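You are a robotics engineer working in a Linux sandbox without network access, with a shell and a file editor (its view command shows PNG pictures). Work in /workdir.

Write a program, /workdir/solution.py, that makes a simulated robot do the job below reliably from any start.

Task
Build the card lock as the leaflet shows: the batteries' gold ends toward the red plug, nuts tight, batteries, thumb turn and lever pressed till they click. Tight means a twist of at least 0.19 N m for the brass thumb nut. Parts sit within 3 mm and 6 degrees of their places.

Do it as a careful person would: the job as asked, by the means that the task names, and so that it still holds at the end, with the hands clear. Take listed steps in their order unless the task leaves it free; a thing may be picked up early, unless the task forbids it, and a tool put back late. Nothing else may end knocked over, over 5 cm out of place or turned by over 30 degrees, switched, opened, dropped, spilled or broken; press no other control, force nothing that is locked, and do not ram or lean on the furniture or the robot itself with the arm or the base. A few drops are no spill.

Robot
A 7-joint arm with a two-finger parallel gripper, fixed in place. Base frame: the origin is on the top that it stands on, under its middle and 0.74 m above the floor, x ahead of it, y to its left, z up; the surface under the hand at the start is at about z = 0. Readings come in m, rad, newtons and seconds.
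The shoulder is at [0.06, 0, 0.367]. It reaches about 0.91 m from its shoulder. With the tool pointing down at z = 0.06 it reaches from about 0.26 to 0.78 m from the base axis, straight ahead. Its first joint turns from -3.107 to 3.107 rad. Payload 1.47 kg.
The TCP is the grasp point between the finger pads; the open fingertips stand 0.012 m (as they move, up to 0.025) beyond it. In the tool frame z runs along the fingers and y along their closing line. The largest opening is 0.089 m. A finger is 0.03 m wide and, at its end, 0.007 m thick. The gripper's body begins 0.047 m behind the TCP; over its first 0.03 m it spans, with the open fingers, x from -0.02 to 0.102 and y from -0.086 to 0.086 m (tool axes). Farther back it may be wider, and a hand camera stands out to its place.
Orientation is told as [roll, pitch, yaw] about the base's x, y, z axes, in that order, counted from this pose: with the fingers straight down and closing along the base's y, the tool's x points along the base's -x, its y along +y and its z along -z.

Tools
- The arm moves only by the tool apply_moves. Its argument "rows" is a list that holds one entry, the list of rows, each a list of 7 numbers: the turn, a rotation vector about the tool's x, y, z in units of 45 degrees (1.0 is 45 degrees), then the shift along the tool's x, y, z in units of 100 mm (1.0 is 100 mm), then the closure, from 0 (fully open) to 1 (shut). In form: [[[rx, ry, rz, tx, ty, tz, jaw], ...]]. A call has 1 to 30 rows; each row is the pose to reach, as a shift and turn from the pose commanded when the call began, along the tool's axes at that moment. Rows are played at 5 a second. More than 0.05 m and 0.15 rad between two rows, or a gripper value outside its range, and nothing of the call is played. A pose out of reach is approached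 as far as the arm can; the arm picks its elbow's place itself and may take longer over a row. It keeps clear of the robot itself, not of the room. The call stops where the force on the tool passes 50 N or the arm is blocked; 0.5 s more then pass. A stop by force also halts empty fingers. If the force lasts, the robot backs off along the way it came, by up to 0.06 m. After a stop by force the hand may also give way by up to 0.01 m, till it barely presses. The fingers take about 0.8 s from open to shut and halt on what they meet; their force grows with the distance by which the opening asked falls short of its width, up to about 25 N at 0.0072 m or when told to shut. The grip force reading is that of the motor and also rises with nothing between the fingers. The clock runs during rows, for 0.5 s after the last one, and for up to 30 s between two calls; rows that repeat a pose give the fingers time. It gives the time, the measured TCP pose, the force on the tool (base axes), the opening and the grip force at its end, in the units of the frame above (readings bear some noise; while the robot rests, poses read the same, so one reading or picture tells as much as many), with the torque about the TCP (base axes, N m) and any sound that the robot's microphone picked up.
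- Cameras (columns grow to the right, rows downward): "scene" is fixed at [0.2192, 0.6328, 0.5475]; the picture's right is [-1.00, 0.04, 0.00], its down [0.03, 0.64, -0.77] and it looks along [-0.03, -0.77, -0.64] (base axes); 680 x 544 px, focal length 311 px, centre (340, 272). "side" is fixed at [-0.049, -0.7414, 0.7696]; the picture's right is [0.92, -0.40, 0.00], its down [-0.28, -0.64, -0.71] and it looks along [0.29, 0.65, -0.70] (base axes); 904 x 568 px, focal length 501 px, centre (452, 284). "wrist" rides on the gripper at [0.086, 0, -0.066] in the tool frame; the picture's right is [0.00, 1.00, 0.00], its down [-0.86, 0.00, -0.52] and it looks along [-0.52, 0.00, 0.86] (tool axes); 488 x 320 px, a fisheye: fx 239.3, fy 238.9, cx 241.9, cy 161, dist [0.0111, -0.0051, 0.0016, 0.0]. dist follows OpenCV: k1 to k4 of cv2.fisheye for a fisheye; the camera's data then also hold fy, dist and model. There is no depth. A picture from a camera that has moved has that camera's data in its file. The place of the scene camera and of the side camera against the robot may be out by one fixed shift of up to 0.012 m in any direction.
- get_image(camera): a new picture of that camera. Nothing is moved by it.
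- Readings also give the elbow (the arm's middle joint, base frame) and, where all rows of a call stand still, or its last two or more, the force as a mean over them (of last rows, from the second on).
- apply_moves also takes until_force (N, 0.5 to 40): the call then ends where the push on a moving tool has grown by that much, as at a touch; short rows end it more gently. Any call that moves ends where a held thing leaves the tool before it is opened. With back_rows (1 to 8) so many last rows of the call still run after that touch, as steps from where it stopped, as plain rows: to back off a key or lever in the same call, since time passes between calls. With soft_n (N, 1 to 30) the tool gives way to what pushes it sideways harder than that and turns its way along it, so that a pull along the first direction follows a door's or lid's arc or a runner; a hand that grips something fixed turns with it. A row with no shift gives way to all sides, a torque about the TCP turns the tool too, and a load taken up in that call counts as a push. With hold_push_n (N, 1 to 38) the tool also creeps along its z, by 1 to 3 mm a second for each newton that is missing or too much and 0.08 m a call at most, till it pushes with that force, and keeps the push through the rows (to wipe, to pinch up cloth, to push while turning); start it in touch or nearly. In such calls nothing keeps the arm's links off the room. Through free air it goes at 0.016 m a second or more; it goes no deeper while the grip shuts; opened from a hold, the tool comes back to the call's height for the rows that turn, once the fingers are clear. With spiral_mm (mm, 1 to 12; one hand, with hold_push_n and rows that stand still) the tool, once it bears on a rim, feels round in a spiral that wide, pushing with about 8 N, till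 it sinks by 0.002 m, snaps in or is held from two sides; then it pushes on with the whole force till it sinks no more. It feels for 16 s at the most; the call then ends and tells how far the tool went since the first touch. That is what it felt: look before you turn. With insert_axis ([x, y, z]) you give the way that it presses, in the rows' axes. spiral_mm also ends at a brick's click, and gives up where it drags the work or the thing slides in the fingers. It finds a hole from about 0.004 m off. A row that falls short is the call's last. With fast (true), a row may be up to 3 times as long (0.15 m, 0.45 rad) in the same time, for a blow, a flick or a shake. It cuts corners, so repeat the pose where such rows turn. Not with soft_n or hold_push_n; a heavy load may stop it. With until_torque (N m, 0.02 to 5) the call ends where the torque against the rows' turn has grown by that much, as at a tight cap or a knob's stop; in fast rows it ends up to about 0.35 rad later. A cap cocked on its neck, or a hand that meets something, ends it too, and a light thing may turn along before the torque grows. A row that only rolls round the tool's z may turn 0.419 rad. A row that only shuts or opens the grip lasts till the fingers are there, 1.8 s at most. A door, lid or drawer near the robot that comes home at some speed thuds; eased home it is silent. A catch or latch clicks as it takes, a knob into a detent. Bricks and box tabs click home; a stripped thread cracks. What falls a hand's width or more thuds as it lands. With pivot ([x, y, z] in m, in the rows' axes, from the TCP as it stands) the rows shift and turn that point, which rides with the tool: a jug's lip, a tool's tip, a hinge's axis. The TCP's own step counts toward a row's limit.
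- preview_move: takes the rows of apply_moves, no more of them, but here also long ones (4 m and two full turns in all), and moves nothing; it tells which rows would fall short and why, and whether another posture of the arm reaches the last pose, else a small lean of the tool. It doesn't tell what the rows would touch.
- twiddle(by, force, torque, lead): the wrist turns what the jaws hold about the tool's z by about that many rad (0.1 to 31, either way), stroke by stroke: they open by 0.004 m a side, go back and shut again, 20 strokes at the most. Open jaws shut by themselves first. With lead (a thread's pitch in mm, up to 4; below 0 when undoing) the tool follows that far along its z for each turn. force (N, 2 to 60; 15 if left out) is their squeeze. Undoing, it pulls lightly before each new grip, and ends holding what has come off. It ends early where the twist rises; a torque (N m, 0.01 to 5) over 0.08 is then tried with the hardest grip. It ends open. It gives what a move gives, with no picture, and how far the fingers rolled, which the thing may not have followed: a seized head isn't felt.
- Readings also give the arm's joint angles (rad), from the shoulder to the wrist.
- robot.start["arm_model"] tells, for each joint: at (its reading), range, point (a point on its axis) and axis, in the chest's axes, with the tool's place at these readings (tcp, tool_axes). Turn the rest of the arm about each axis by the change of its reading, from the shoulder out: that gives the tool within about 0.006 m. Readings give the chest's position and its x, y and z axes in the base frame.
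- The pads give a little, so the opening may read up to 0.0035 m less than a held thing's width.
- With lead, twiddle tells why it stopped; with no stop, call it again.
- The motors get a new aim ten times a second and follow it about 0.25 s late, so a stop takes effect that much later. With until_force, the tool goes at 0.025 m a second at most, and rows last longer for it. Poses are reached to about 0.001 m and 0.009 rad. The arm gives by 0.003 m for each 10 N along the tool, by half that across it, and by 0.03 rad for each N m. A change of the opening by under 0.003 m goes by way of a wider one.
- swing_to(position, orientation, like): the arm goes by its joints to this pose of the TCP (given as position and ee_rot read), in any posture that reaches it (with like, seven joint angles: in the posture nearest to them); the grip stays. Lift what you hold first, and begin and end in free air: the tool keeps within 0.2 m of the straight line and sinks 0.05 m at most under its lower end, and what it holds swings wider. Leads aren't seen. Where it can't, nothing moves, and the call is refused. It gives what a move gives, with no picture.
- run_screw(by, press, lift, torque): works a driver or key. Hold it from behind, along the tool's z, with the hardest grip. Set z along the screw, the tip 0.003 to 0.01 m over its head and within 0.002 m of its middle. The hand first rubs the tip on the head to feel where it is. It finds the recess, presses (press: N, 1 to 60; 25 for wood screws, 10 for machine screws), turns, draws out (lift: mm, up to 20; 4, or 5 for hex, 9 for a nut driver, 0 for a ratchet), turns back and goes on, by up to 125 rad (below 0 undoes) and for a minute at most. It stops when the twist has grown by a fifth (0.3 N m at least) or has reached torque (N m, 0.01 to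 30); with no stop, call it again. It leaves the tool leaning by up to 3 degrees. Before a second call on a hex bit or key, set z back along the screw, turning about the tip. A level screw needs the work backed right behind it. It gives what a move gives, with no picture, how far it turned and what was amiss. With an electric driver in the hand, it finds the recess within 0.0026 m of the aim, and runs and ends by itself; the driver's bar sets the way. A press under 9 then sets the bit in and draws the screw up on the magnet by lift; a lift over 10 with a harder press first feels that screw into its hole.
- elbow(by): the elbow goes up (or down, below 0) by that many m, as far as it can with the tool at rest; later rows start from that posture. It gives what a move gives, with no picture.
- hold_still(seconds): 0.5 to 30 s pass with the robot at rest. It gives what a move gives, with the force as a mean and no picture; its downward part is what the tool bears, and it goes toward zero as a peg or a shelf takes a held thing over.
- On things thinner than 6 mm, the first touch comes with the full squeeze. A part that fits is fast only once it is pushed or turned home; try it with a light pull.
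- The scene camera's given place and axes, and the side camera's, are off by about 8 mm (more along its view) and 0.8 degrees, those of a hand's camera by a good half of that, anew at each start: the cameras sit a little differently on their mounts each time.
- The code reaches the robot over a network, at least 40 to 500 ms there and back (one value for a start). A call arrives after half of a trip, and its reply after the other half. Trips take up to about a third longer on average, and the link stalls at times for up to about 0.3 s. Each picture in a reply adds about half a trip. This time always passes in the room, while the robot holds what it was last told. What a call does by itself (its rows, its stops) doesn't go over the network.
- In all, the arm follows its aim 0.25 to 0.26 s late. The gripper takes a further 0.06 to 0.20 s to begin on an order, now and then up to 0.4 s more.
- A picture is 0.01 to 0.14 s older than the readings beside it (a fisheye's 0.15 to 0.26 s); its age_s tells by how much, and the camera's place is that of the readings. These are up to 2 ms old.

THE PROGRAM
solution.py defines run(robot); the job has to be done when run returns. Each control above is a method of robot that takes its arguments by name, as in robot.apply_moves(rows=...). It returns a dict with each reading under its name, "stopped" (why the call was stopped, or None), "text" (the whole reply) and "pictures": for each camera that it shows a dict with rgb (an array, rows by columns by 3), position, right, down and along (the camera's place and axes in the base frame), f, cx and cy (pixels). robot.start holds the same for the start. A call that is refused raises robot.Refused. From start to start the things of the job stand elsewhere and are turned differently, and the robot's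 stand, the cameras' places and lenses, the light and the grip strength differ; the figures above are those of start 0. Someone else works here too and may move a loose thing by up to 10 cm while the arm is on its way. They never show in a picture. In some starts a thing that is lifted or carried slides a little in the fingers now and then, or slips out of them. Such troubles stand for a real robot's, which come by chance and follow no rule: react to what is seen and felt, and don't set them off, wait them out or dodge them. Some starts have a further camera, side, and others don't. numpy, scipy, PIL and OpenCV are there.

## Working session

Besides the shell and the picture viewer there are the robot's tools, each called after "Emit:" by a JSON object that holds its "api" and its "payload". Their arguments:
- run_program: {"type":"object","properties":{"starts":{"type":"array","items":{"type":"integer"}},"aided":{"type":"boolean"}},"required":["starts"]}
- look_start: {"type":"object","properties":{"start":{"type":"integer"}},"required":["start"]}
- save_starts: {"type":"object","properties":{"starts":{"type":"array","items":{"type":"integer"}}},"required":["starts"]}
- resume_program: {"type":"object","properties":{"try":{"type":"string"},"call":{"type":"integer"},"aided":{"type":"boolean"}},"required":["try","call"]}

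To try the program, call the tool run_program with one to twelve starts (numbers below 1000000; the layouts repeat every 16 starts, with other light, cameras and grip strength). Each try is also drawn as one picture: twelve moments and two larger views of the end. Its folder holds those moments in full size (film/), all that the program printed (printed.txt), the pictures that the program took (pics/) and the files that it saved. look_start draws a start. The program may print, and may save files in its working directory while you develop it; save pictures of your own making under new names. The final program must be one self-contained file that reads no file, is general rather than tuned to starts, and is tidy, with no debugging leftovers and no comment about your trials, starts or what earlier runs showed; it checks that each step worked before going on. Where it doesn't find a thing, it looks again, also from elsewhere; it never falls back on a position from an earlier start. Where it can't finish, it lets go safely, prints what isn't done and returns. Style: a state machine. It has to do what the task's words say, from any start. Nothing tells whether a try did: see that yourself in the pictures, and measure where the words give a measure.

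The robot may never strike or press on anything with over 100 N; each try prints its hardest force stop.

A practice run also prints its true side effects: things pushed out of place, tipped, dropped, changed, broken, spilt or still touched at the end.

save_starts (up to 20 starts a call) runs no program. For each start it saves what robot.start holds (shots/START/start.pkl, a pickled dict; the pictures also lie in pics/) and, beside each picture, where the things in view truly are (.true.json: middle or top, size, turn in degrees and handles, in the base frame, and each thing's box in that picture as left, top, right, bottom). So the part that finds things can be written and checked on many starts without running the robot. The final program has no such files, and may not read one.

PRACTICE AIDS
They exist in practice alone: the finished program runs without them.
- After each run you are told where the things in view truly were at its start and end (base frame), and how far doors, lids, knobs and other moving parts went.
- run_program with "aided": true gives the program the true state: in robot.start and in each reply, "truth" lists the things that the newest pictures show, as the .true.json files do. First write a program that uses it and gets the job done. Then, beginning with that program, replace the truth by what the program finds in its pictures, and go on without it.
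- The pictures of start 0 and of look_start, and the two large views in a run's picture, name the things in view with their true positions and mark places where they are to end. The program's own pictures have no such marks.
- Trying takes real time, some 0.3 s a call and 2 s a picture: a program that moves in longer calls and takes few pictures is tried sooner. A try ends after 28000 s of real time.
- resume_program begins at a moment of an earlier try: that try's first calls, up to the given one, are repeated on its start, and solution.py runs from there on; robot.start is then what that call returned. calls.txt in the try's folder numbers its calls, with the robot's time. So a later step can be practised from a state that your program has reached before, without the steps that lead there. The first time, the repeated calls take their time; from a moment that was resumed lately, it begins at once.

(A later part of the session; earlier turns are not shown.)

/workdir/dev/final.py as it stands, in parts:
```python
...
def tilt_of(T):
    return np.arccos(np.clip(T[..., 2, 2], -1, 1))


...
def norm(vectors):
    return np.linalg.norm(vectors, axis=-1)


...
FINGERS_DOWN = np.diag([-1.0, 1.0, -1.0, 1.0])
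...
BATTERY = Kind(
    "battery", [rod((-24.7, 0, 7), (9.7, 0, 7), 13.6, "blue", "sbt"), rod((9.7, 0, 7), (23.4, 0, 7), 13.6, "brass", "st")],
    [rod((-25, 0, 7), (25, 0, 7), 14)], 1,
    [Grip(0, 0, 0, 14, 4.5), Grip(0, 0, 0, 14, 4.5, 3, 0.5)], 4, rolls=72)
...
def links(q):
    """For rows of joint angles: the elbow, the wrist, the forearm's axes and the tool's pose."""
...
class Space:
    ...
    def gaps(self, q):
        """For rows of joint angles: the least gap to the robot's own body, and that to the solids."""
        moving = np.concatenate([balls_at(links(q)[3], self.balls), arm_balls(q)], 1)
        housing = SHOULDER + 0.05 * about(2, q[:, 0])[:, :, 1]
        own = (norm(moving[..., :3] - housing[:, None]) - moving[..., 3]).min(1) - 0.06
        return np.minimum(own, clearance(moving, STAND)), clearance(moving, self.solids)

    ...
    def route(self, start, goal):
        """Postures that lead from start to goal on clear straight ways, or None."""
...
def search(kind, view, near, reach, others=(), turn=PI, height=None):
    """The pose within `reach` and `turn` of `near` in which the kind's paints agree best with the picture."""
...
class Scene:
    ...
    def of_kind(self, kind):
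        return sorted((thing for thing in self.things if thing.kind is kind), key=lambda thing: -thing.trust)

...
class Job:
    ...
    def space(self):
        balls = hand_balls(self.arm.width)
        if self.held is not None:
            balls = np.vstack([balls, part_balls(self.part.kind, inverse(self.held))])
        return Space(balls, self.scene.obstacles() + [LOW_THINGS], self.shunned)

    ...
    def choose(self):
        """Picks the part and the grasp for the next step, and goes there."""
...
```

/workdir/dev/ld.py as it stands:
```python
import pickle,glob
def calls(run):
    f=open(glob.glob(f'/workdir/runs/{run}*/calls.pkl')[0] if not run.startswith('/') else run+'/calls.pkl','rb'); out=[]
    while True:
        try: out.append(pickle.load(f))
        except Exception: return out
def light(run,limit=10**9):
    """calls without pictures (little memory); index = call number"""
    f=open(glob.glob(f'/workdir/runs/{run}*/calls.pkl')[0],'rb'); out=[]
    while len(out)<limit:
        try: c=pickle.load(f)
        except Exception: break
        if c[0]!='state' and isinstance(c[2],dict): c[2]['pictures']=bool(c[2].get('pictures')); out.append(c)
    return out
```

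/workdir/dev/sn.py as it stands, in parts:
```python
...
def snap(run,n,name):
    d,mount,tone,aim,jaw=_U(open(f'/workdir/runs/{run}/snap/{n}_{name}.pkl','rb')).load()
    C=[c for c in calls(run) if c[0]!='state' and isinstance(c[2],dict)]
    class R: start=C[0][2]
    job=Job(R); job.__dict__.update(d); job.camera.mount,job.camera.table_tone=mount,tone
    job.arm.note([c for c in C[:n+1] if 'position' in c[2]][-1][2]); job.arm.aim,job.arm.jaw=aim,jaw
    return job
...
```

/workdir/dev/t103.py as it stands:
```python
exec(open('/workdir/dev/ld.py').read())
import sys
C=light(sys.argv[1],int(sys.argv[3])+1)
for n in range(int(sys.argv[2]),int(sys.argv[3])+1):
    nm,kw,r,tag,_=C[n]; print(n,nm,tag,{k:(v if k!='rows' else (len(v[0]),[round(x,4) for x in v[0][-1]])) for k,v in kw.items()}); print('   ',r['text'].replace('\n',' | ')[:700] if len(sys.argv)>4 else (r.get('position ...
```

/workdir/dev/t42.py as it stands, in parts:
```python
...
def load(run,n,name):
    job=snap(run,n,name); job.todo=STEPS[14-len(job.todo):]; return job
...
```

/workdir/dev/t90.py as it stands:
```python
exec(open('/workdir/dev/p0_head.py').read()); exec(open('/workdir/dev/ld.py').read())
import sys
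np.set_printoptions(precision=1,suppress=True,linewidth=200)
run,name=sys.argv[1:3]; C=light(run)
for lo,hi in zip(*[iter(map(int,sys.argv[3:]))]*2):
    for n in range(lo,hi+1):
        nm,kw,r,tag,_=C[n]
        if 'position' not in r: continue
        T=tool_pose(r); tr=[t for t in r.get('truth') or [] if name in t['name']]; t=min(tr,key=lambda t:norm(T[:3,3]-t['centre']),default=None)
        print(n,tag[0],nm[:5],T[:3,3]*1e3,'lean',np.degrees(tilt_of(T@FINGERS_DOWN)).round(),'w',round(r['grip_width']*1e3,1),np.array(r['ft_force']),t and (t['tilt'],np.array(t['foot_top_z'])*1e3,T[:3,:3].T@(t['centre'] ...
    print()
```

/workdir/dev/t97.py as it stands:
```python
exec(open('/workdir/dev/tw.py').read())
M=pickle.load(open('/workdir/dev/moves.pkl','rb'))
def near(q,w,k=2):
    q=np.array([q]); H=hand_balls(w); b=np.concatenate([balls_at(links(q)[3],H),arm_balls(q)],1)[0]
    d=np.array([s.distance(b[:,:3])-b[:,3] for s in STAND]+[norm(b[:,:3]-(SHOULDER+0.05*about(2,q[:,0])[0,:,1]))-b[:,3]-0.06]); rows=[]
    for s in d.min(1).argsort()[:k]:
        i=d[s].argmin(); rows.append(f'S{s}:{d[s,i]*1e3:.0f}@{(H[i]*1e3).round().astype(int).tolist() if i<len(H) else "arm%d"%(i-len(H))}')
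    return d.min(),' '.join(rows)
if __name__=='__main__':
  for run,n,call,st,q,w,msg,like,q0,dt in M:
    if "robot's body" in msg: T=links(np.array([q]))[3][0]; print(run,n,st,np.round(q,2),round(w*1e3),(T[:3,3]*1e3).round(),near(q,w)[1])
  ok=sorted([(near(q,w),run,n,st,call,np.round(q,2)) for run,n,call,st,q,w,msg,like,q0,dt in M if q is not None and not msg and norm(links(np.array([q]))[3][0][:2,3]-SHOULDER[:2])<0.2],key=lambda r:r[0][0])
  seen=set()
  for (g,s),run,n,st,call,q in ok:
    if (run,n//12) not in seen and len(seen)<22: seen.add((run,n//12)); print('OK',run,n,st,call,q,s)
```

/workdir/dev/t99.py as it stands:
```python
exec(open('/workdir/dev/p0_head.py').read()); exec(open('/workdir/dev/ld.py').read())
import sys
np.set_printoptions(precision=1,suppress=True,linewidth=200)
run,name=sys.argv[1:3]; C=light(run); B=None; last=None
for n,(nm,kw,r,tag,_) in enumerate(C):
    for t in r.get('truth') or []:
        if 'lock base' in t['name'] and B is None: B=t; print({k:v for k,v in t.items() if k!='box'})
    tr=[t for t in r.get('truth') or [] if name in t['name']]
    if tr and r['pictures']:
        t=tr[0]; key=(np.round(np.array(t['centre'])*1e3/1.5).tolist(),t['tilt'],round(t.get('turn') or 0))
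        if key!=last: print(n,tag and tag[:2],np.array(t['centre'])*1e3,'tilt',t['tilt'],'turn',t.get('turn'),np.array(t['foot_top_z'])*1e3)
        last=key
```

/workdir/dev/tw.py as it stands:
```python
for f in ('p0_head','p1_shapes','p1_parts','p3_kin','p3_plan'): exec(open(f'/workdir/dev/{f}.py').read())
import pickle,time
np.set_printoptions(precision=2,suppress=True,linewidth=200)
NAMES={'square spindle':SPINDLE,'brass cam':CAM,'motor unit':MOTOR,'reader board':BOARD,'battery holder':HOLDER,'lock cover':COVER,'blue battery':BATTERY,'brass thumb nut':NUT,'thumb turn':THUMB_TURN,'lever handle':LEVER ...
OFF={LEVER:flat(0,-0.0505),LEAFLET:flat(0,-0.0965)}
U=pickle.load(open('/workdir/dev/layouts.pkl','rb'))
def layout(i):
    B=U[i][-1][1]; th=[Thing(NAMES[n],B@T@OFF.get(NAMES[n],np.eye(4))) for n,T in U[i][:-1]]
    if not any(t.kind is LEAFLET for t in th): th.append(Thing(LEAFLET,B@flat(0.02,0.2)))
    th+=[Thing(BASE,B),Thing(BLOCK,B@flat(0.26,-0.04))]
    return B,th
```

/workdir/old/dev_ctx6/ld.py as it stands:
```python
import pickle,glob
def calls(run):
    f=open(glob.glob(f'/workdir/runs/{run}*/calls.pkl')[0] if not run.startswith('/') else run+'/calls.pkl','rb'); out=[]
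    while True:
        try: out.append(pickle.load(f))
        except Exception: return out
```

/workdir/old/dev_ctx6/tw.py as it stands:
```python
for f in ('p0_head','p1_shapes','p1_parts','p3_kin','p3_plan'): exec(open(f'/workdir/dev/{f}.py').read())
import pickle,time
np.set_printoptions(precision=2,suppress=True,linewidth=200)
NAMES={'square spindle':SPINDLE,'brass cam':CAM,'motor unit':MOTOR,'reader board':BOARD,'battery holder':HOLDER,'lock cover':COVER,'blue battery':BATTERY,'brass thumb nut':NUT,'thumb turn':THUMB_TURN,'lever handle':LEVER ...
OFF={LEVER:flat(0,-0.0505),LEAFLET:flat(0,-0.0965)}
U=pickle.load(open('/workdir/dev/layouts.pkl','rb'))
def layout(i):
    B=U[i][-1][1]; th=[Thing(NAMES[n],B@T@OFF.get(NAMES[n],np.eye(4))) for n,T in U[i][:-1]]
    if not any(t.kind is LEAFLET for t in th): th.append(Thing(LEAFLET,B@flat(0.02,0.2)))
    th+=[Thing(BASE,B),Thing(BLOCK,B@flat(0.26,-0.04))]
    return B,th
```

```bash
cd /workdir/dev; cat p2_scene.py
```

```text
# ---------------------------------------------------------------- what is known of the room

# The colour that gives each kind away, and the least and the most of it that is seen, in mm2.
TELLTALES = ((TRAY, "brown", 3000, 16000), (BLOCK, "brown", 400, 4500), (COVER, "grey", 5000, 60000),
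             (HOLDER, "red", 20, 400), (HOLDER, "black", 1500, 12000), (LEVER, "grey", 500, 7000),
             (BOARD, "green", 150, 2500), (BATTERY, "blue", 100, 3500), (MOTOR, "grey", 400, 5000),
             (THUMB_TURN, "grey", 80, 3000), (CAM, "brass", 350, 3000), (NUT, "brass", 120, 3000),
             (CAM, "glare", 300, 1500), (NUT, "glare", 150, 1000), (THUMB_TURN, "glare", 100, 1000),
             (MOTOR, "glare", 300, 2000))
SURE = 1.4  # the trust at which a thing's kind is beyond doubt
BROWN = COLOURS.index("brown")


class Scene:
    """The table, the things on it, and the lock with what has been fitted to it."""

    def __init__(self):
        self.things, self.fitted, self.base, self.leaflet = [], [], None, None
        self.table = np.zeros((0, 2), np.float32)

    @property
    def facing(self):
        """The lock's frame, turned so that its y points away from the robot."""
        return self.base.T @ flat(0, 0, 0, PI * (self.base.T[:2, 1] @ self.base.T[:2, 3] < 0))

    def everything(self):
        """All things but those that are both in doubt and one too many."""
        def is_surplus(thing):
            return (self.of_kind(thing.kind).index(thing) + sum(part.kind is thing.kind for part in self.fitted)
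                    >= thing.kind.count and thing.trust < SURE)

        return [thing for thing in self.things if not is_surplus(thing)] + self.fitted + [*filter(None, (self.base, self.leaflet))]

    def hulls(self, *without):
        return [solid for thing in self.everything() if thing not in without for solid in thing.hull()]

    def obstacles(self, *without):
        """The things and the wall behind the table."""
        if self.base is None:
            return []
        far = carry(inverse(self.facing), np.c_[self.table, np.zeros(len(self.table))])[:, 1].max()
        return self.hulls(*without) + [box(0, far / MM + 500, 4000, 1000, -100, 1500).placed(self.facing)]

    def covers(self, *without):
        """What may stand in the way of a view."""
        return STAND + self.hulls(*without, *self.of_kind(TRAY))

    def of_kind(self, kind):
        return sorted((thing for thing in self.things if thing.kind is kind), key=lambda thing: -thing.trust)

    def on_table(self, point, margin=0.0):
        return cv2.pointPolygonTest(self.table / np.float32(MM), tuple(point[:2] / MM), True) > margin / MM

    def map_table(self, view):
        ground = view.ground(0.0)
        mask = (view.colours[..., 0] > 0.8) & view.free & (norm(ground - view.eye) < 2.6 * view.eye[2])
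        labels, count = ndimage.label(cv2.erode(mask.astype(np.uint8), np.ones((5, 5))))
        large = np.bincount(labels.ravel()) > 2500
        points = np.vstack([self.table, ground[large[labels] & (labels > 0), :2].astype(np.float32)])
        if len(points):
            self.table = cv2.convexHull(points)[:, 0]

    def find_base(self, view):
        ground = view.ground(0.0)
        for size, middle, _ in blobs(view, ground, (view.colours[..., BROWN] > 0.5) & view.free & ~hidden(ground, view.eye, STAND)):
            if size > 0.008 and self.on_table(middle):
                seen = search(BASE, view, flat(*middle[:2]), 0.2, STAND, height=0.045)
                seen = search(BASE, view, seen.T, 0.02, STAND, 0.1, 0.045)
                grade = seen.score * seen.share
                if seen.score > 0.6 and seen.share > 0.6 and (self.base is None or grade > self.base.grade):
                    self.base = Thing(BASE, seen.T, grade)

    def find_leaflet(self, views):
        """The sheet stands behind the lock; its pose is where its rim parts paper from table in all the views."""
        rim = np.array([(x, 0, 0, 1) for x in np.linspace(-0.19, 0.19, 20)]
                       + [(side * 0.21, y, -side, 0) for side in (-1, 1) for y in np.linspace(0.01, 0.1, 10)])
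        face = np.array(list(itertools.product(np.linspace(-0.19, 0.19, 9), (0.025, 0.05, 0.08, 0.12))))
        T = self.facing @ flat(0, 0.22)
        for step in (0.016, 0.004, 0.001):
            inside, outside = (rim[:, :2] + way * (step + 0.001) * rim[:, 2:] for way in (1, -1))
            points = carry(LEAFLET_SLOPE, np.pad(np.vstack([inside, outside, face]), ((0, 0), (0, 1))))
            ticks = np.arange(-4, 5) * step
            wide = np.arange(-12, 13) * step if step > 0.01 else ticks
            turns = ticks[abs(ticks) < 0.05] * 4
            poses = np.array([T @ flat(x, y, 0, yaw) for x in wide for y in wide[abs(wide) < 0.13] for yaw in turns])
            total = np.zeros(len(poses))
            for view in views:
                pixels = view.project(carry(poses, points))
                shown = np.split(view.shows(pixels), [len(rim), 2 * len(rim)], 1)
                table = np.split(sample(view.colours[..., :2].sum(-1), pixels), [len(rim), 2 * len(rim)], 1)
                total += ((table[1] - table[0]) * shown[0] * shown[1]).sum(1) - 2 * (table[2] * shown[2]).sum(1)
            T = poses[total.argmax()]
        self.leaflet = Thing(LEAFLET, T) if total.max() > 5 else None

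    def observe(self, view):
        """Checks the loose things that are known against the view, and adds those that are new."""
        self.map_table(view)
        offers, tried = self.recheck(view), set()
        while self.take_best(offers + self.discover(view, tried)):
            offers = []

    def recheck(self, view):
        """Forgets what is gone and updates what shows better than before; returns the things that are now in doubt."""
        doubtful = []
        for thing in list(self.things):
            if view.shows(view.project(carry(thing.T, thing.kind.corners))).mean() > 0.4:
                others = self.covers(thing)
                seen = search(thing.kind, view, thing.T, 0.008, others, 0.15)
                if seen.share > 0.5 and (seen.score < 0.1 or grade_of(seen, view) > thing.grade):
                    turned = search(thing.kind, view, thing.T @ flat(0, 0, 0, PI), 0.008, others, 0.15)
                    if thing.kind.repeats == 1 and turned.score > max(seen.score, 0.3):
                        seen, thing.T = turned, turned.T
                    fresh = self.examine(thing.kind, seen, view, others, thing.T)
                    if thing.trust >= SURE and (fresh.trust > 1.15 or fresh.match > 0.7):
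                        fresh.trust, fresh.area = max(fresh.trust, SURE), max(fresh.area, thing.area)
                    if fresh.trust > min(SURE, thing.trust) - 0.25 and fresh.grade > thing.grade:
                        vars(thing).update(vars(fresh), visits=thing.visits)
                    if fresh.trust < SURE:
                        self.things.remove(thing)
                        doubtful += [thing] * bool(seen.score > 0.3)
        return doubtful

    def discover(self, view, tried):
        """Tries each kind on the patches of its colour that nothing explains."""
        dubious = [thing for thing in self.things if len(self.of_kind(thing.kind)) > thing.kind.count]
        ground, others, found = view.ground(0.0), self.covers(*dubious), []
        mask = view.free & (norm(ground - view.eye) < min(0.62, 2.2 * view.eye[2]))
        mask[mask] = ~hidden(ground[mask], view.eye, others, -3 * MM)
        for tray in self.of_kind(TRAY):
            mask[mask] = ~(hidden(ground[mask], view.eye, tray.hull(), -3 * MM) & (view.colours[mask][:, BROWN] > 0.5))
        patches = {colour: blobs(view, ground, mask & (view.colours[..., k] > 0.5)) for k, colour in enumerate(COLOURS) if k > 1}
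        for kind, colour, least, most in TELLTALES:
            for size, middle, reach in patches[colour]:
                key = (kind, colour, *(middle / 0.004).round())
                if least < size / MM ** 2 < most and key not in tried and self.on_table(middle, 0.01):
                    tried.add(key)
                    middle = middle + (view.eye - middle) * 0.7 * kind.height / view.eye[2]
                    seen = search(kind, view, flat(*middle[:2]), max(0.6 * reach, kind.radius), others)
                    if seen.score > 0.2 and seen.share > 0.5:
                        seen = search(kind, view, seen.T, 0.005, others, 0.15)
                        if seen.score > 0.4 and seen.share > 0.6:
                            found.append(self.examine(kind, seen, view, others))
        return found

    @staticmethod
    def examine(kind, seen, view, others, *guesses):
        fit = max((refine(kind.looks, T, [view], (0.003, 0.003, 0, 0, 0, 0.15), (4, 3, 2, 1.5), others)
                   for T in [seen.T @ twin for twin in kind.twins] + list(guesses)), key=lambda fit: fit.match)
        thing = Thing(kind, fit.T if fit.match > 0.3 else seen.T, grade_of(seen, view), min(seen.score, 0.8) + fit.match)
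        thing.area, thing.match = seen.area * seen.score, fit.match
        return thing

    def take_best(self, offers):
        """Adds the things that match best, the large before the small, where there is room for them."""
        count, known = 0, list(self.things)
        for thing in sorted(offers, key=lambda thing: -thing.trust - 0.25 * np.log(thing.area + 1e-9)):
            clashes = [other for other in self.things if overlap(thing, other)]
            if thing.trust > 0.95 and all(other in known and other.area < 0.5 * thing.area for other in clashes):
                self.things = [other for other in self.things if other not in clashes] + [thing]
                count += 1
        return count


def fit_base_and_mount(T, near, views):
    """Fits the base and the camera's place on the hand together: first by the colours in the near views, then by edges."""
    camera, rows, offsets = views[0].camera, [0.2 * np.eye(4)], [np.zeros(4)]
    for view in near:
        middle = view.ground(0.047)[tuple(camera.size[::-1] // 2)]
        seen = search(BASE, view, T, 0.025, STAND, 0.03, 0.047)
        rows.append(np.c_[np.eye(2), -view.tool[:2, :2]])
        offsets.append((carry(seen.T @ inverse(T), middle) - middle)[:2])
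    shifts = np.linalg.lstsq(np.vstack(rows), np.concatenate(offsets), rcond=None)[0]
    camera.mount = flat(*shifts[2:]) @ camera.mount
    mount_slack = (0.006,) * 3 + (0.012,) * 3
    T = refine(BASE.looks, shifted(T, (*shifts[:2], 0)), views, ON_TABLE, (10, 8, 6, 4, 3), STAND, mount_slack).T
    both_ways = [refine(BASE.looks, T @ flat(0, 0, 0, yaw), near, ON_TABLE, (3, 2), STAND) for yaw in (0, PI)]
    return refine(BASE.looks, max(both_ways, key=lambda fit: fit.match).T, views, ON_TABLE, (4, 3, 2, 2, 1.5), STAND, mount_slack)


def grade_of(seen, view):
    return seen.share ** 2 / norm(view.eye - seen.T[:3, 3])


def overlap(a, b):
    """Whether two things would fill the same room. Things may lie on the tray."""
    if (a.kind is TRAY) != (b.kind is TRAY) and BLOCK not in (a.kind, b.kind):
        return False
    cores = [np.vstack([carry(solid.T, CUBE * solid.half * 0.4) for solid in thing.hull()]) for thing in (a, b)]
    return any((solid.distance(core) < 0).any() for thing, core in zip((b, a), cores) for solid in thing.hull())
```

```bash
cd /workdir/dev; sed -n 176,215p ../runs/033_start114/log.txt | cut -c1-120 | grep "choose\|SETB"; cat > t105.py <<'E'
exec(open('/workdir/dev/t71.py').read())
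exec(open('/workdir/dev/t97.py').read().split("M=pickle")[1].split('\n',1)[1].split("if __name__")[0])
run='033_start114'; n=int(sys.argv[1]); job=snap(run,n,'choose')
print('q',job.arm.q,job.arm.at[:3,3]*1e3)
def travel(goal):
    job.arm.width=job.grasp.opening; sp=job.space(); T=links(goal[None])[3][0]
    print('goal',goal,T[:3,3]*1e3,np.degrees(tilt_of(T@FINGERS_DOWN)),'gaps',np.array(sp.gaps(goal[None])).ravel()*1e3,'start gaps',np.array(sp.gaps(job.arm.q[None])).ravel()*1e3,near(goal,job.arm.width))
    t=time.time(); w=sp.route(job.arm.q,goal); print(w,time.time()-t); job.goal=goal; return True
job.travel=travel; job.arm.open_to=lambda w:None
job.choose(); print([(t.T[:3,3]*1e3).round() for t in job.scene.of_kind(BATTERY)], job.source.T[:3,3]*1e3)
E
n=$(sed -n 176,184p ../runs/033_start114/log.txt | grep choose | tail -1 | sed 's/#\([0-9]*\).*/\1/'); timeout 300 python3 t105.py $n
```

```text
#437 choose battery t716 r945
#448 choose battery t734 r966
  SETBACK no way to the battery
#457 choose battery t785 r1154
  SETBACK no way to the battery
#464 choose battery t838 r1352
  SETBACK no way to the battery
#471 choose battery t885 r1503
  SETBACK no way to the battery
#478 choose battery t922 r1598
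  SETBACK no way to the battery
#485 choose battery t977 r1767
  SETBACK a pose was out of reach
q [ 0.99  0.2  -0.53  2.7  -2.76 -0.28 -2.06] [225.  112.4  89.2]
goal [ 0.51  0.28 -1.04  2.85 -2.67 -0.32  2.15] [164.83 -56.18  86.16] 9.65650435080677 gaps [ 6.83 16.9 ] start gaps [32.18 41.96] (np.float64(0.006826547924345287), 'S0:7@[-13, -30, 19, 4] S3:18@[-48, 0, -120, 25]')
None 9.898439884185791
[array([151., -57.,   0.])] [151.17 -57.     0.  ]
```

```bash
cd /workdir/dev; timeout 300 python3 t99.py 033_start97 leaflet | head; grep "SETBACK\|found\|pinch\|DROP\|seat\|passed" ../runs/033_start97/log.txt | cut -c1-170 | uniq -c | head -60; sed -n 1,30p ../runs/033_start111/log.txt | cut -c1-250 | grep -A12 pinch | head -20
```

```text
0  [ 567. -146.  133.] tilt 0 turn None [  0. 265.]
585 ('survey', 'nut') [ 549. -179.  133.] tilt 0 turn None [  0. 265.]
      1   SETBACK a pose was out of reach
      1   DROP lever [ 23.  27. 128.] 31.0
      1   SETBACK dropped on purpose
      1     found [179d v10009 e257 c0.78 d0.00] [-22.  75.  15.] n 6 next [3d v9172 e101 c0.58 d0.15] TRUE (179, array([ 2. , -0.6,  1.2]))
      1   SETBACK no way to the lever
      1     found [179d v9612 e287 c0.80 d0.00] [-22.  75.  15.] n 6 next [1d v8787 e180 c0.63 d0.15] TRUE (179, array([ 1.9, -0.5,  1.2]))
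      2     pinch w24 cost 11.2 lean [45. 59.] lands 90.0
      1     found [0d v4395 e208 c0.85 d0.00] [ 243. -147.   24.] n 3 next [84d v4184 e-18 c0.45 d0.15] TRUE (0, array([-1. ,  1.3, -0. ]))
      1   DROP spindle [195. 195. 145.] 40.0
      1   SETBACK dropped on purpose
      1     found [90d v700 e27 c0.60 d0.15] [-92. 174.   7.] n 3 next [70d v629 e7 c0.50 d0.21] TRUE (90, array([-18.4, 299.5,   3.4]))
      1   SETBACK no grasp for the spindle
      1     found [90d v1069 e76 c0.88 d0.00] [207. 192.   4.] n 3 next [0d v250 e-22 c0.38 d0.00] TRUE (90, array([-0.4, -0.3, -0. ]))
      2     pinch w8 cost 2.5 lean [47. 43.] lands 0.0
      9   SETBACK a pose was out of reach
      1   DROP motor unit [-454.   -7.   94.] 24.0
      1   SETBACK dropped on purpose
      1     found [0d v3075 e186 c0.90 d0.00] [-462.   -0.    9.] n 3 next [180d v3177 e148 c0.90 d0.00] TRUE (0, array([-0.2, -0.1,  0.2]))
      2     pinch w32 cost 1.0 lean [10. 10.] lands 0.0
      1     found [0d v1995 e147 c0.98 d-0.30] [375. -66.   6.] n 3 next [90d v1399 e-1 c0.50 d0.00] TRUE (0, array([ 0. ,  0.3, -0.5]))
      1   DROP cam [-314.  146.   88.] 43.0
      1   SETBACK dropped on purpose
      1     found [9d v1335 e100 c0.85 d0.24] [-394.  166.    5.] n 3 next [30d v1690 e44 c0.65 d0.62] TRUE (180, array([-1. ,  0.3, -0.5]))
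      1     pinch w32 cost 0.9 lean [3. 6.] lands 0.0
      1   SETBACK the fingers closed to 0 mm on the cam
      1     found [0d v1990 e128 c0.93 d0.00] [-438.  242.    5.] n 3 next [90d v1405 e-24 c0.43 d0.00] TRUE (180, array([ 0.4,  0.4, -0.5]))
      1   DROP cover [-351.  138.  134.] 9.0
      1   SETBACK dropped on purpose
      1     found [2d v33868 e329 c0.95 d0.15] [-355.  131.   28.] n 3 next [177d v32899 e170 c0.98 d0.15] TRUE (3, array([ 0.5, -0.1,  0.5]))
     11   SETBACK no way to put the cover down
      1   DROP nut [ -2.   8. 138.] 17.0
      1   SETBACK dropped on purpose
      1     found [0d v1292 e86 c0.92 d0.00] [ -39. -112.    8.] n 3 next [171d v1296 e64 c0.71 d0.28] TRUE (0, array([-0.1, -0.2, -0. ]))
      1   SETBACK a pose was out of reach
      3   SETBACK no way to put the nut down
      1     found [0d v1261 e105 c0.93 d-0.30] [125. 134.   8.] n 3 next [180d v1260 e5 c0.52 d0.00] TRUE (0, array([-0.2,  0.1,  0. ]))
      1   DROP thumb turn [148. -64. 110.] 10.0
      1   SETBACK dropped on purpose
      1     found [82d v1139 e-26 c0.39 d0.64] [-154.  167.    6.] n 3 next [116d v1238 e-34 c0.40 d0.00] TRUE (113, array([294.2, 386.2,  -3.9]))
      1     found [52d v-48 e-22 c0.29 d0.55] [302.  59.  24.] n 3 next [152d v184 e-32 c0.28 d0.16] TRUE (113, array([184.7, -71.7,  14.8]))
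      1     found [116d v1702 e70 c0.73 d0.00] [ 232. -127.   10.] n 3 next [98d v1722 e23 c0.59 d0.00] TRUE (113, array([-0.5, -1.3,  2.3]))
      2     pinch w32 cost 7.2 lean [12. 68.] lands 36.0
    pinch w16 cost 1.6 lean [32. 32.] lands 0.0
    #81 t187 z98.0 F[ 0. -1. -1.] w27.2  {'out of reach, approached as far as the arm can': 'row 30 (row 30: joint 7 at its end (1 is at the shoulder); short by 0.001 m and 0.07 rad)'}
  SETBACK a pose was out of reach
#81 recover lever t187 r308
    #83 t189 z110.9 F[-0. -0.  0.] w33.3  {'out of reach, approached as far as the arm can': 'row 3 (row 3: joint 7 at its end (1 is at the shoulder); short by 0.007 m and 0.0 rad)'}
  SETBACK a pose was out of reach
#83 recover lever t189 r310
    #85 t192 z114.0 F[ 0. -1.  0.] w39.1  {'out of reach, approached as far as the arm can': 'row 1 (row 1: joint 7 at its end (1 is at the shoulder); short by 0.004 m and 0.0 rad)'}
  SETBACK a pose was out of reach
#85 recover lever t192 r311
    #87 t194 z120.0 F[ 0. -0.  0.] w45.1  {'out of reach, approached as far as the arm can': 'row 2 (row 2: joint 7 at its end (1 is at the shoulder); short by 0.008 m and 0.0 rad)'}
  SETBACK a pose was out of reach
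#87 recover lever t194 r313
```

```bash
cd /workdir/dev; cat > t106.py <<'E'
exec(open('/workdir/dev/tw.py').read())
M=pickle.load(open('/workdir/dev/moves.pkl','rb')); last=None
for run,n,call,st,q,w,msg,like,q0,dt in M:
    if msg and not msg.startswith('REF'):
        if st=='recover' and last==run: continue
        last=run
        T0,T=links(np.array([q0,q]))[3]; print(run[:3],run[9:],n,st[:6],np.round(q0,1),np.round(q,1),(T0[:3,3]*1e3).round(),(T[:3,3]*1e3).round(),round(np.degrees(tilt_of(T@FINGERS_DOWN))),msg.split(':')[1][:24],msg.split('short by')[-1])
E
timeout 100 python3 t106.py; timeout 100 python3 t90.py 033_start97 leaflet 540 586 | awk 'NR%2==1' | cut -c1-150
```

```text
026 65 283 approa [-1.1  1.6  0.1  0.3 -0.   1.1 -0.8] [-1.1  1.6  0.1  0.4 -0.   1.1 -0.8] [ 436. -642.   32.] [ 436. -642.   31.] 9  the arm is stretched; s  0.004 m and 0.0 rad)
026 73 572 insert [-1.  -0.   1.   2.8 -3.1 -0.4 -1.5] [-1.  -0.   1.   2.8 -3.1 -0.4 -1.5] [225.  -7. 120.] [225.  -7. 120.] 0  the arm would meet the   0.004 m and 0.0 rad)
033 103 378 approa [-2.   0.6  1.3  2.9 -0.9  0.8 -2.2] [-1.9  0.6  1.2  2.9 -1.   0.8 -2.2] [196. -19.  70.] [191. -17.  59.] 27  the arm would meet the   0.006 m and 0.0 rad)
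033 111 81 approa [-0.7  0.5 -0.   2.7  0.2 -0.7  0.8] [ 0.1  1.9 -1.8  1.5  1.5  2.2  3.1] [ 353. -295.   71.] [ 392. -321.   98.] 31  joint 7 at its end (1 i  0.001 m and 0.07 rad)
033 114 493 approa [-0.7  0.3  0.6  2.9  2.5 -0.3 -2.6] [-0.7  0.3  0.6  2.9  2.5 -0.3 -2.6] [161. -56.  73.] [162. -57.  74.] 10  the arm would meet the   0.01 m and 0.0 rad)
033 114 518 approa [-0.8  0.2  0.7  2.9  2.5 -0.3 -2.6] [-0.8  0.2  0.7  2.9  2.5 -0.3 -2.6] [162. -58.  74.] [162. -58.  74.] 9  the arm would meet the   0.01 m and 0.0 rad)
033 114 526 finish [-1.5  0.1  1.2  2.8  2.8 -0.4 -3.1] [-1.5  0.1  1.2  2.8  2.8 -0.4 -3.1] [168. -58. 116.] [168. -58. 116.] 9  the arm would meet the   0.013 m and 0.0 rad)
033 97 78 approa [-0.9  0.7 -0.   1.7  0.   0.7  2.5] [-0.1  1.5 -1.5  1.6  1.5  1.5  3.1] [ 384. -494.  105.] [ 394. -497.  105.] 0  joint 7 at its end (1 i  0.001 m and 0.087 rad)
033 97 289 set_do [-0.8  1.4 -0.1  0.6 -0.2  1.8 -0.4] [-0.8  1.5 -0.2  0.4 -0.1  1.9 -0.5] [ 365. -463.   45.] [ 373. -465.   56.] 43  the arm is stretched; s  0.014 m and 0.0 rad)
033 97 670 approa [ 2.6 -0.2 -3.1  2.9  2.4 -0.  -2.9] [ 2.5 -0.3 -3.1  2.9  2.5 -0.  -3.1] [ 164. -110.   53.] [ 164. -112.   48.] 1  joint 3, 7 at its end (  0.005 m and 0.0 rad)
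033 98 527 approa [-0.8  0.3  0.7  2.9  2.5 -0.3 -2.6] [-0.8  0.3  0.7  2.9  2.5 -0.3 -2.6] [162. -58.  72.] [161. -58.  70.] 9  the arm would meet the   0.008 m and 0.0 rad)
540 begin_hunt swing [ 296.6 -162.7  207.1] lean 5.0 w 88.4 [-0.1  0.2 -0.4] (0, array([  0., 265.]), array([ 245.2, -127. ,   51.3])) 
543 begin_hunt swing [ 253.2 -243.6  207.1] lean 12.0 w 88.4 [ 0.2  0.1 -0.4] (0, array([  0., 265.]), array([292.4, -96.8, 136.4])) 
546 begin_hunt swing [294.9 -48.  206.4] lean 11.0 w 88.4 [0.2 0.4 0.5] (0, array([  0., 265.]), array([-217.6, -201.6,   32.2])) 
549 inspect swing [329.9 253.3 177.4] lean 6.0 w 88.4 [-0.1  0.   0.3] None 
552 inspect swing [332.2 249.7 178. ] lean 6.0 w 88.4 [ 0.3 -0.7  0.5] None 
555 inspect swing [337.9 253.  177.1] lean 6.0 w 88.4 [-1.  -0.1 -1.1] None 
558 choose apply [337.8 253.2 177.2] lean 6.0 w 70.3 [-0.8 -0.8  0.4] None 
560 approach apply [406.1 205.2  88.6] lean 0.0 w 70.3 [-0.1 -0.2  0.2] (0, array([  0., 265.]), array([ 63.7, 380.9, -45.3])) 
562 approach apply [406.  203.9  48.7] lean 0.0 w 70.3 [-0.3  0.3  0.1] (0, array([  0., 265.]), array([ 63.3, 379.7, -85.2])) 
564 take apply [406.8 204.6  45.7] lean 0.0 w 60.3 [-1.3  0.3 -0.5] (0, array([  0., 265.]), array([ 65.2, 380.2, -86.2])) 
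566 take apply [405.8 204.  105.1] lean 0.0 w 60.3 [ 0.2 -1.1 -1.9] (0, array([  0., 265.]), array([ 66.4, 379.7, -26.6])) 
568 choose swing [487.4 225.9  88.4] lean 0.0 w 60.3 [ 0.2 -0.4 -3.4] (0, array([  0., 265.]), array([-174.2, -337.9,  -46. ])) 
571 approach apply [487.4 225.9  88.3] lean 0.0 w 60.3 [ 0.   0.  -2.7] (0, array([  0., 265.]), array([-174.9, -337.5,  -46.1])) 
573 choose swing [559.1  -1.4 350.1] lean 0.0 w 60.3 [ 0.3 -0.1 -2.7] (0, array([  0., 265.]), array([-110.2, -140.4,  216.6])) 
575 choose swing [ 110.2 -540.2   89.4] lean 0.0 w 60.0 [ 0.6  0.2 -2.6] None 
578 approach apply [ 109.9 -540.3   87.3] lean 0.0 w 60.0 [ 0.4  0.  -2.2] None 
580 survey swing [  92.7 -600.1  238.5] lean 17.0 w 88.6 [ 0.3 -1.2  0. ] None 
583 survey swing [ 226.9 -428.6  238.9] lean 17.0 w 88.6 [-0.5  0.5  0.4] (0, array([  0., 265.]), array([303.4, 209.4, 203.5])) 
586 survey swing [  94.7 -550.   238.6] lean 17.0 w 88.6 [0.3 0.3 0.4] None 
```

```bash
cd /workdir/dev; cat drops.py; timeout 100 python3 t103.py 033_start97 566 578 | cut -c1-260 | grep -v "^    "
```

```text
# dev only: takes each part in turn, lets it fall, and has the job recover it up to the point of carrying it to its seat
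def _HOOK(job,robot,name,st={}):
    arm=job.arm
    if 'on' not in _ON: _ON['on']=[norm(np.array([[0.4, -0.387], [0.391, -0.493], [0.47, -0.57], [0.346, -0.439], [0.416, -0.519], [0.219, -0.444], [0.065, -0.35], [0.115, -0.292], [0.407, -0.636], [0.107, -0.546], [0.27, -0.488], [0.502, -0.218], [0.067, -0.578], [0.035, -0.273], [0.391, -0.156], [0.507, -0.424]])-t['centre'][:2]).argmin() in _HARNESS for t in robot.start['truth'] if t['name']=='lever handle']==[True]
    if not _ON['on']: return
    globals()['_LIMIT']=1700
    if name=='choose' and not st:
        st['rng']=rng=np.random.default_rng(int(abs(job.scene.base.T[0,3])*1e7)%100000); order=[STEPS[i] for i in (0,1,2,3,4,5,9,10,12,13)]
        job.todo=[order[i] for i in rng.permutation(10)]; job.todo.sort(key=lambda s:{LEVER:0,SPINDLE:0,MOTOR:0,CAM:0,COVER:1}.get(s.kind,2)); st['dropped']=False; job.begin_step(); return job.survey
    if name=='finish' and len(job.todo)>1:
        _say('  GAVE UP',job.step.kind.name); print('gave up',job.step.kind.name); job.todo.pop(0); job.begin_step(); job.held=None; st['dropped']=False; return job.survey
    if name=='bring' and st['dropped']:
        _say('  RECOVERED',job.step.kind.name); print('recovered',job.step.kind.name)
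        job.set_down(); job.scene.things.append(Thing(job.step.kind,flat(*(job.focus-0)[:2],0,yaw_of(arm.at@inverse(job.grasp.hold)))@flat(*-job.step.kind.middle[:2]),3.0,1.6))
        job.todo.pop(0); job.begin_step(); st['dropped']=False
        if not job.todo: return job.finish
        job.before=[(q,v) for q,v,_ in job.look_at_lock()]
        return job.survey
    if name=='bring':
        rng=st['rng']; kind=job.step.kind
        for _ in range(200):
            over=rng.random()<0.4 and kind is not COVER
            p=carry(job.scene.base.T,(rng.uniform(-.17,.17),rng.uniform(-.05,.05),rng.uniform(.11,.14))) if over else carry(flat(.06,0,0,rng.uniform(-1.2,1.2)),(rng.uniform(.28,.55),0,rng.uniform(.07,.15)))
            if not job.scene.on_table(p,0.2): continue
            T=flat(*p,rng.uniform(-PI,PI))@pose(turn=np.r_[rng.normal(0,0.45 if kind is not COVER else .1,2),0])@FINGERS_DOWN
            sp=job.space()
            if clearance(balls_at(T,sp.balls),sp.solids)<0.024 or tilt_of(T@FINGERS_DOWN)>1.0: continue
            q,cost=sp.posture(T,arm.q,0.3,0.03)
            if cost<2 and job.travel(q): break
        st['dropped']=True; _say('  DROP',kind.name,(carry(inverse(job.scene.base.T),arm.at[:3,3])*1e3).round(),np.degrees(tilt_of(arm.at@FINGERS_DOWN)).round())
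        arm.open_to(job.grasp.width+0.012); job.focus=arm.at[:3,3]
        raise Setback('dropped on purpose')
_HARNESS=(1,5,8,10,15)
_ON={}
566 apply_moves ('take', 'cover', 6) {'rows': (4, [0.0, 0.0, 0.0, 0.0, 0.0, -0.4, 1.0])}
567 apply_moves ('choose', 'nut', 5) {'rows': (2, [0.0, 0.0, 0.0, 0.0, 0.0, 0.0, 0.5885])}
568 swing_to ('choose', 'nut', 5) {'position': [0.48768973305349195, 0.2260756202791, 0.08789788246733765], 'orientation': [-7.170875004902655e-12, 7.69939667577546e-12, -0.2637280739466488], 'like': [0.48599415886507485, 0.4770883365798142, 0.0002539883386703
569 hold_still ('approach', 'nut', 5) {'seconds': 0.5}
570 get_image ('approach', 'nut', 5) {'camera': 'wrist'}
571 apply_moves ('approach', 'nut', 5) {'rows': (1, [-0.0, -0.0, -0.0, -0.0, 0.0, -0.0, 0.5885])}
572 swing_to ('choose', 'nut', 5) {'position': [0.48768191545637546, 0.22572929363924144, 0.24809956286252516], 'orientation': [0.003909559907419202, -0.0014717476921128902, -0.2678184591866122], 'like': [0.49300431822501756, 0.13603801742557795, -0.0083043385
573 swing_to ('choose', 'nut', 5) {'position': [0.5590419084263786, -0.0029188591063529883, 0.3499999999635278], 'orientation': [0.0029910049982837528, -0.001075034004167863, -0.7241858880772526], 'like': [0.01957517737826141, 0.08101100475470356, -0.027053256
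574 swing_to ('choose', 'nut', 5) {'position': [0.4576309606964647, -0.3651949129716678, 0.2212628424274423], 'orientation': [-0.0010796318632635415, -0.002635303012737289, -1.4073941781573458], 'like': [-0.7285431609592586, 0.3475827648828371, -0.014758582031
575 swing_to ('choose', 'nut', 5) {'position': [0.10973328050515575, -0.5405849643271843, 0.08789788246790509], 'orientation': [-4.626521388217952e-12, 6.581846179187778e-12, -2.0913202174529992], 'like': [-1.4766614992967788, 0.6141545250109707, -0.0024639078
576 hold_still ('approach', 'nut', 5) {'seconds': 0.5}
577 get_image ('approach', 'nut', 5) {'camera': 'wrist'}
578 apply_moves ('approach', 'nut', 5) {'rows': (1, [-0.0, -0.0, 0.0, -0.0, 0.0, -0.0, 0.5885])}
```

```bash
cd /workdir; python3 - <<'E'
import re,glob,collections,numpy as np
np.set_printoptions(precision=2,suppress=True,linewidth=220)
T=collections.defaultdict(list);F=collections.defaultdict(list)
for f in sorted(glob.glob('runs/03[0-3]*/log.txt')):
    for l in open(f):
        m=re.match(r'#\d+ (\w+) (.*) t\d+ r',l)
        if m: kind=m[2]; continue
        m=re.search(r'found \[(\d+)d v(-?\d+) e(-?\d+) c([\d.-]+) d([\d.-]+)\].* n (\d).*TRUE \((\d+), array\(\[(.*?)\]',l)
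        if m:
            off=np.array([float(x) for x in m[8].split(',')]); good=np.linalg.norm(off)<7
            (T if good else F)[kind].append((float(m[4]),float(m[5])))
for k in T:
    print(k,'TRUE',' '.join(f'{c:.2f}'+(f'/{d:.2f}' if d>.16 else '') for c,d in sorted(T[k])[:7]),'| n',len(T[k]),'FALSE',' '.join(f'{c:.2f}'+(f'/{d:.2f}' if d>.16 else '') for c,d in sorted(F[k])[::-1][:12]))
E
```

```text
lever TRUE 0.61 0.69 0.75 0.77 0.78 0.78 0.79 | n 29 FALSE 0.63 0.57/0.19 0.39 0.36/0.40 0.24 0.22 0.00
nut TRUE 0.89 0.92 0.92 0.92 0.93 0.95 | n 6 FALSE 0.14/0.24
battery TRUE 0.88 0.93 0.96 0.98 0.99 0.99 0.99 | n 14 FALSE 0.33
reader board TRUE 0.84 0.96 0.96 0.96 1.02 | n 5 FALSE 0.44/0.55
battery holder TRUE 0.60 0.76 0.79 0.82 0.84 0.84 0.84 | n 9 FALSE 
thumb turn TRUE 0.73 0.76 0.77 0.78 0.81 0.83 0.85 | n 10 FALSE 0.39/0.64 0.29/0.55 0.23 0.22 0.15 0.09
motor unit TRUE 0.73 0.74 0.79 0.80 0.80 0.80 0.87 | n 23 FALSE 0.29
spindle TRUE 0.69 0.86 0.88 0.89 0.89 0.90 | n 6 FALSE 0.83 0.81 0.75/0.55 0.72 0.65/0.55 0.61 0.60 0.59/0.55 0.58/0.55 0.57/0.55 0.57 0.57
cam TRUE 0.84 0.84 0.85 0.85/0.24 0.86 0.87 0.87 | n 18 FALSE 
cover TRUE 0.63 0.78 0.95 1.08 1.11 1.11 | n 6 FALSE 
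```

```bash
cd /workdir; for f in runs/02[5-9]*/log.txt runs/03*/log.txt; do grep -B4 "left the tool" $f | awk -v r=$(echo $f | cut -c6-17) '/^#/{s=$2" "$3" "$4; t=$0} /left the tool/{print r, s, $1,$2,$3, "|", t}' ; done | cut -c1-130; grep -c "^#[0-9]* take" runs/02[5-9]*/log.txt runs/03*/log.txt | awk -F: '{s+=$2} END{print s, "takes"}'
```

```text
025_start48/ insert battery holder #503 t984 z109.2 | #500 insert battery holder t972 r831
025_start48/ insert battery holder #827 t1611 z109.7 | #824 insert battery holder t1599 r1331
026_start65/ take battery t928 #564 t932 z34.7 | #562 take battery t928 r831
026_start66/ take battery holder #296 t518 z83.7 | #293 take battery holder t513 r528
026_start67/ bring motor unit #233 t426 z134.4 | #232 bring motor unit t424 r495
026_start67/ take motor unit #278 t495 z55.2 | #275 take motor unit t490 r539
026_start67/ bring nut t1327 #807 t1328 z88.0 | #806 bring nut t1327 r1164
026_start67/ bring nut t1612 #900 t1617 z132.1 | #898 bring nut t1612 r1405
026_start69/ bring cam t262 #143 t262 z87.1 | #142 bring cam t262 r304
026_start75/ bring reader board #165 t269 z173.7 | #164 bring reader board t266 r322
026_start75/ take battery t627 #388 t628 z33.5 | #387 take battery t627 r596
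026_start76/ take motor unit #75 t138 z89.9 | #72 take motor unit t132 r201
026_start76/ take cover t793 #483 t797 z51.3 | #481 take cover t793 r715
029_start65/ bring cam t388 #225 t389 z87.9 | #224 bring cam t388 r445
029_start65/ bring battery t604 #366 t613 z218.9 | #361 bring battery t604 r632
029_start67/ bring reader board #486 t895 z106.7 | #483 bring reader board t888 r899
029_start67/ bring battery t1189 #648 t1193 z107.3 | #646 bring battery t1189 r1161
029_start69/ bring cam t274 #155 t276 z87.3 | #154 bring cam t274 r288
029_start69/ bring battery t514 #292 t517 z116.6 | #290 bring battery t514 r511
029_start69/ set_down battery t673 #369 t676 z69.0 | #367 set_down battery t673 r657
031_start80/ bring lever t118 #65 t122 z124.1 | #63 bring lever t118 r85
031_start80/ set_down lever t620 #293 t621 z73.1 | #292 set_down lever t620 r495
031_start80/ set_down lever t692 #330 t693 z61.0 | #329 set_down lever t692 r555
032_start80/ take thumb turn #383 t684 z80.4 | #380 take thumb turn t680 r490
032_start80/ set_down lever t1243 #668 t1254 z237.0 | #664 set_down lever t1243 r889
032_start83/ set_down thumb turn #395 t753 z88.3 | #394 set_down thumb turn t751 r578
033_start100 bring reader board #171 t278 z119.8 | #170 bring reader board t276 r395
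033_start101 set_down spindle t252 #124 t255 z130.6 | #123 set_down spindle t252 r351
033_start101 bring motor unit #345 t742 z109.4 | #344 bring motor unit t739 r872
033_start104 take motor unit #56 t112 z88.2 | #53 take motor unit t107 r203
033_start104 take lever t963 #393 t967 z69.9 | #390 take lever t963 r2369
033_start109 take cam t285 #139 t289 z47.1 | #136 take cam t285 r384
033_start109 bring battery t1210 #583 t1212 z88.8 | #582 bring battery t1210 r1504
033_start109 bring battery t1812 #840 t1815 z114.0 | #839 bring battery t1812 r2208
033_start109 bring battery t1889 #876 t1892 z111.8 | #875 bring battery t1889 r2262
597 takes
```

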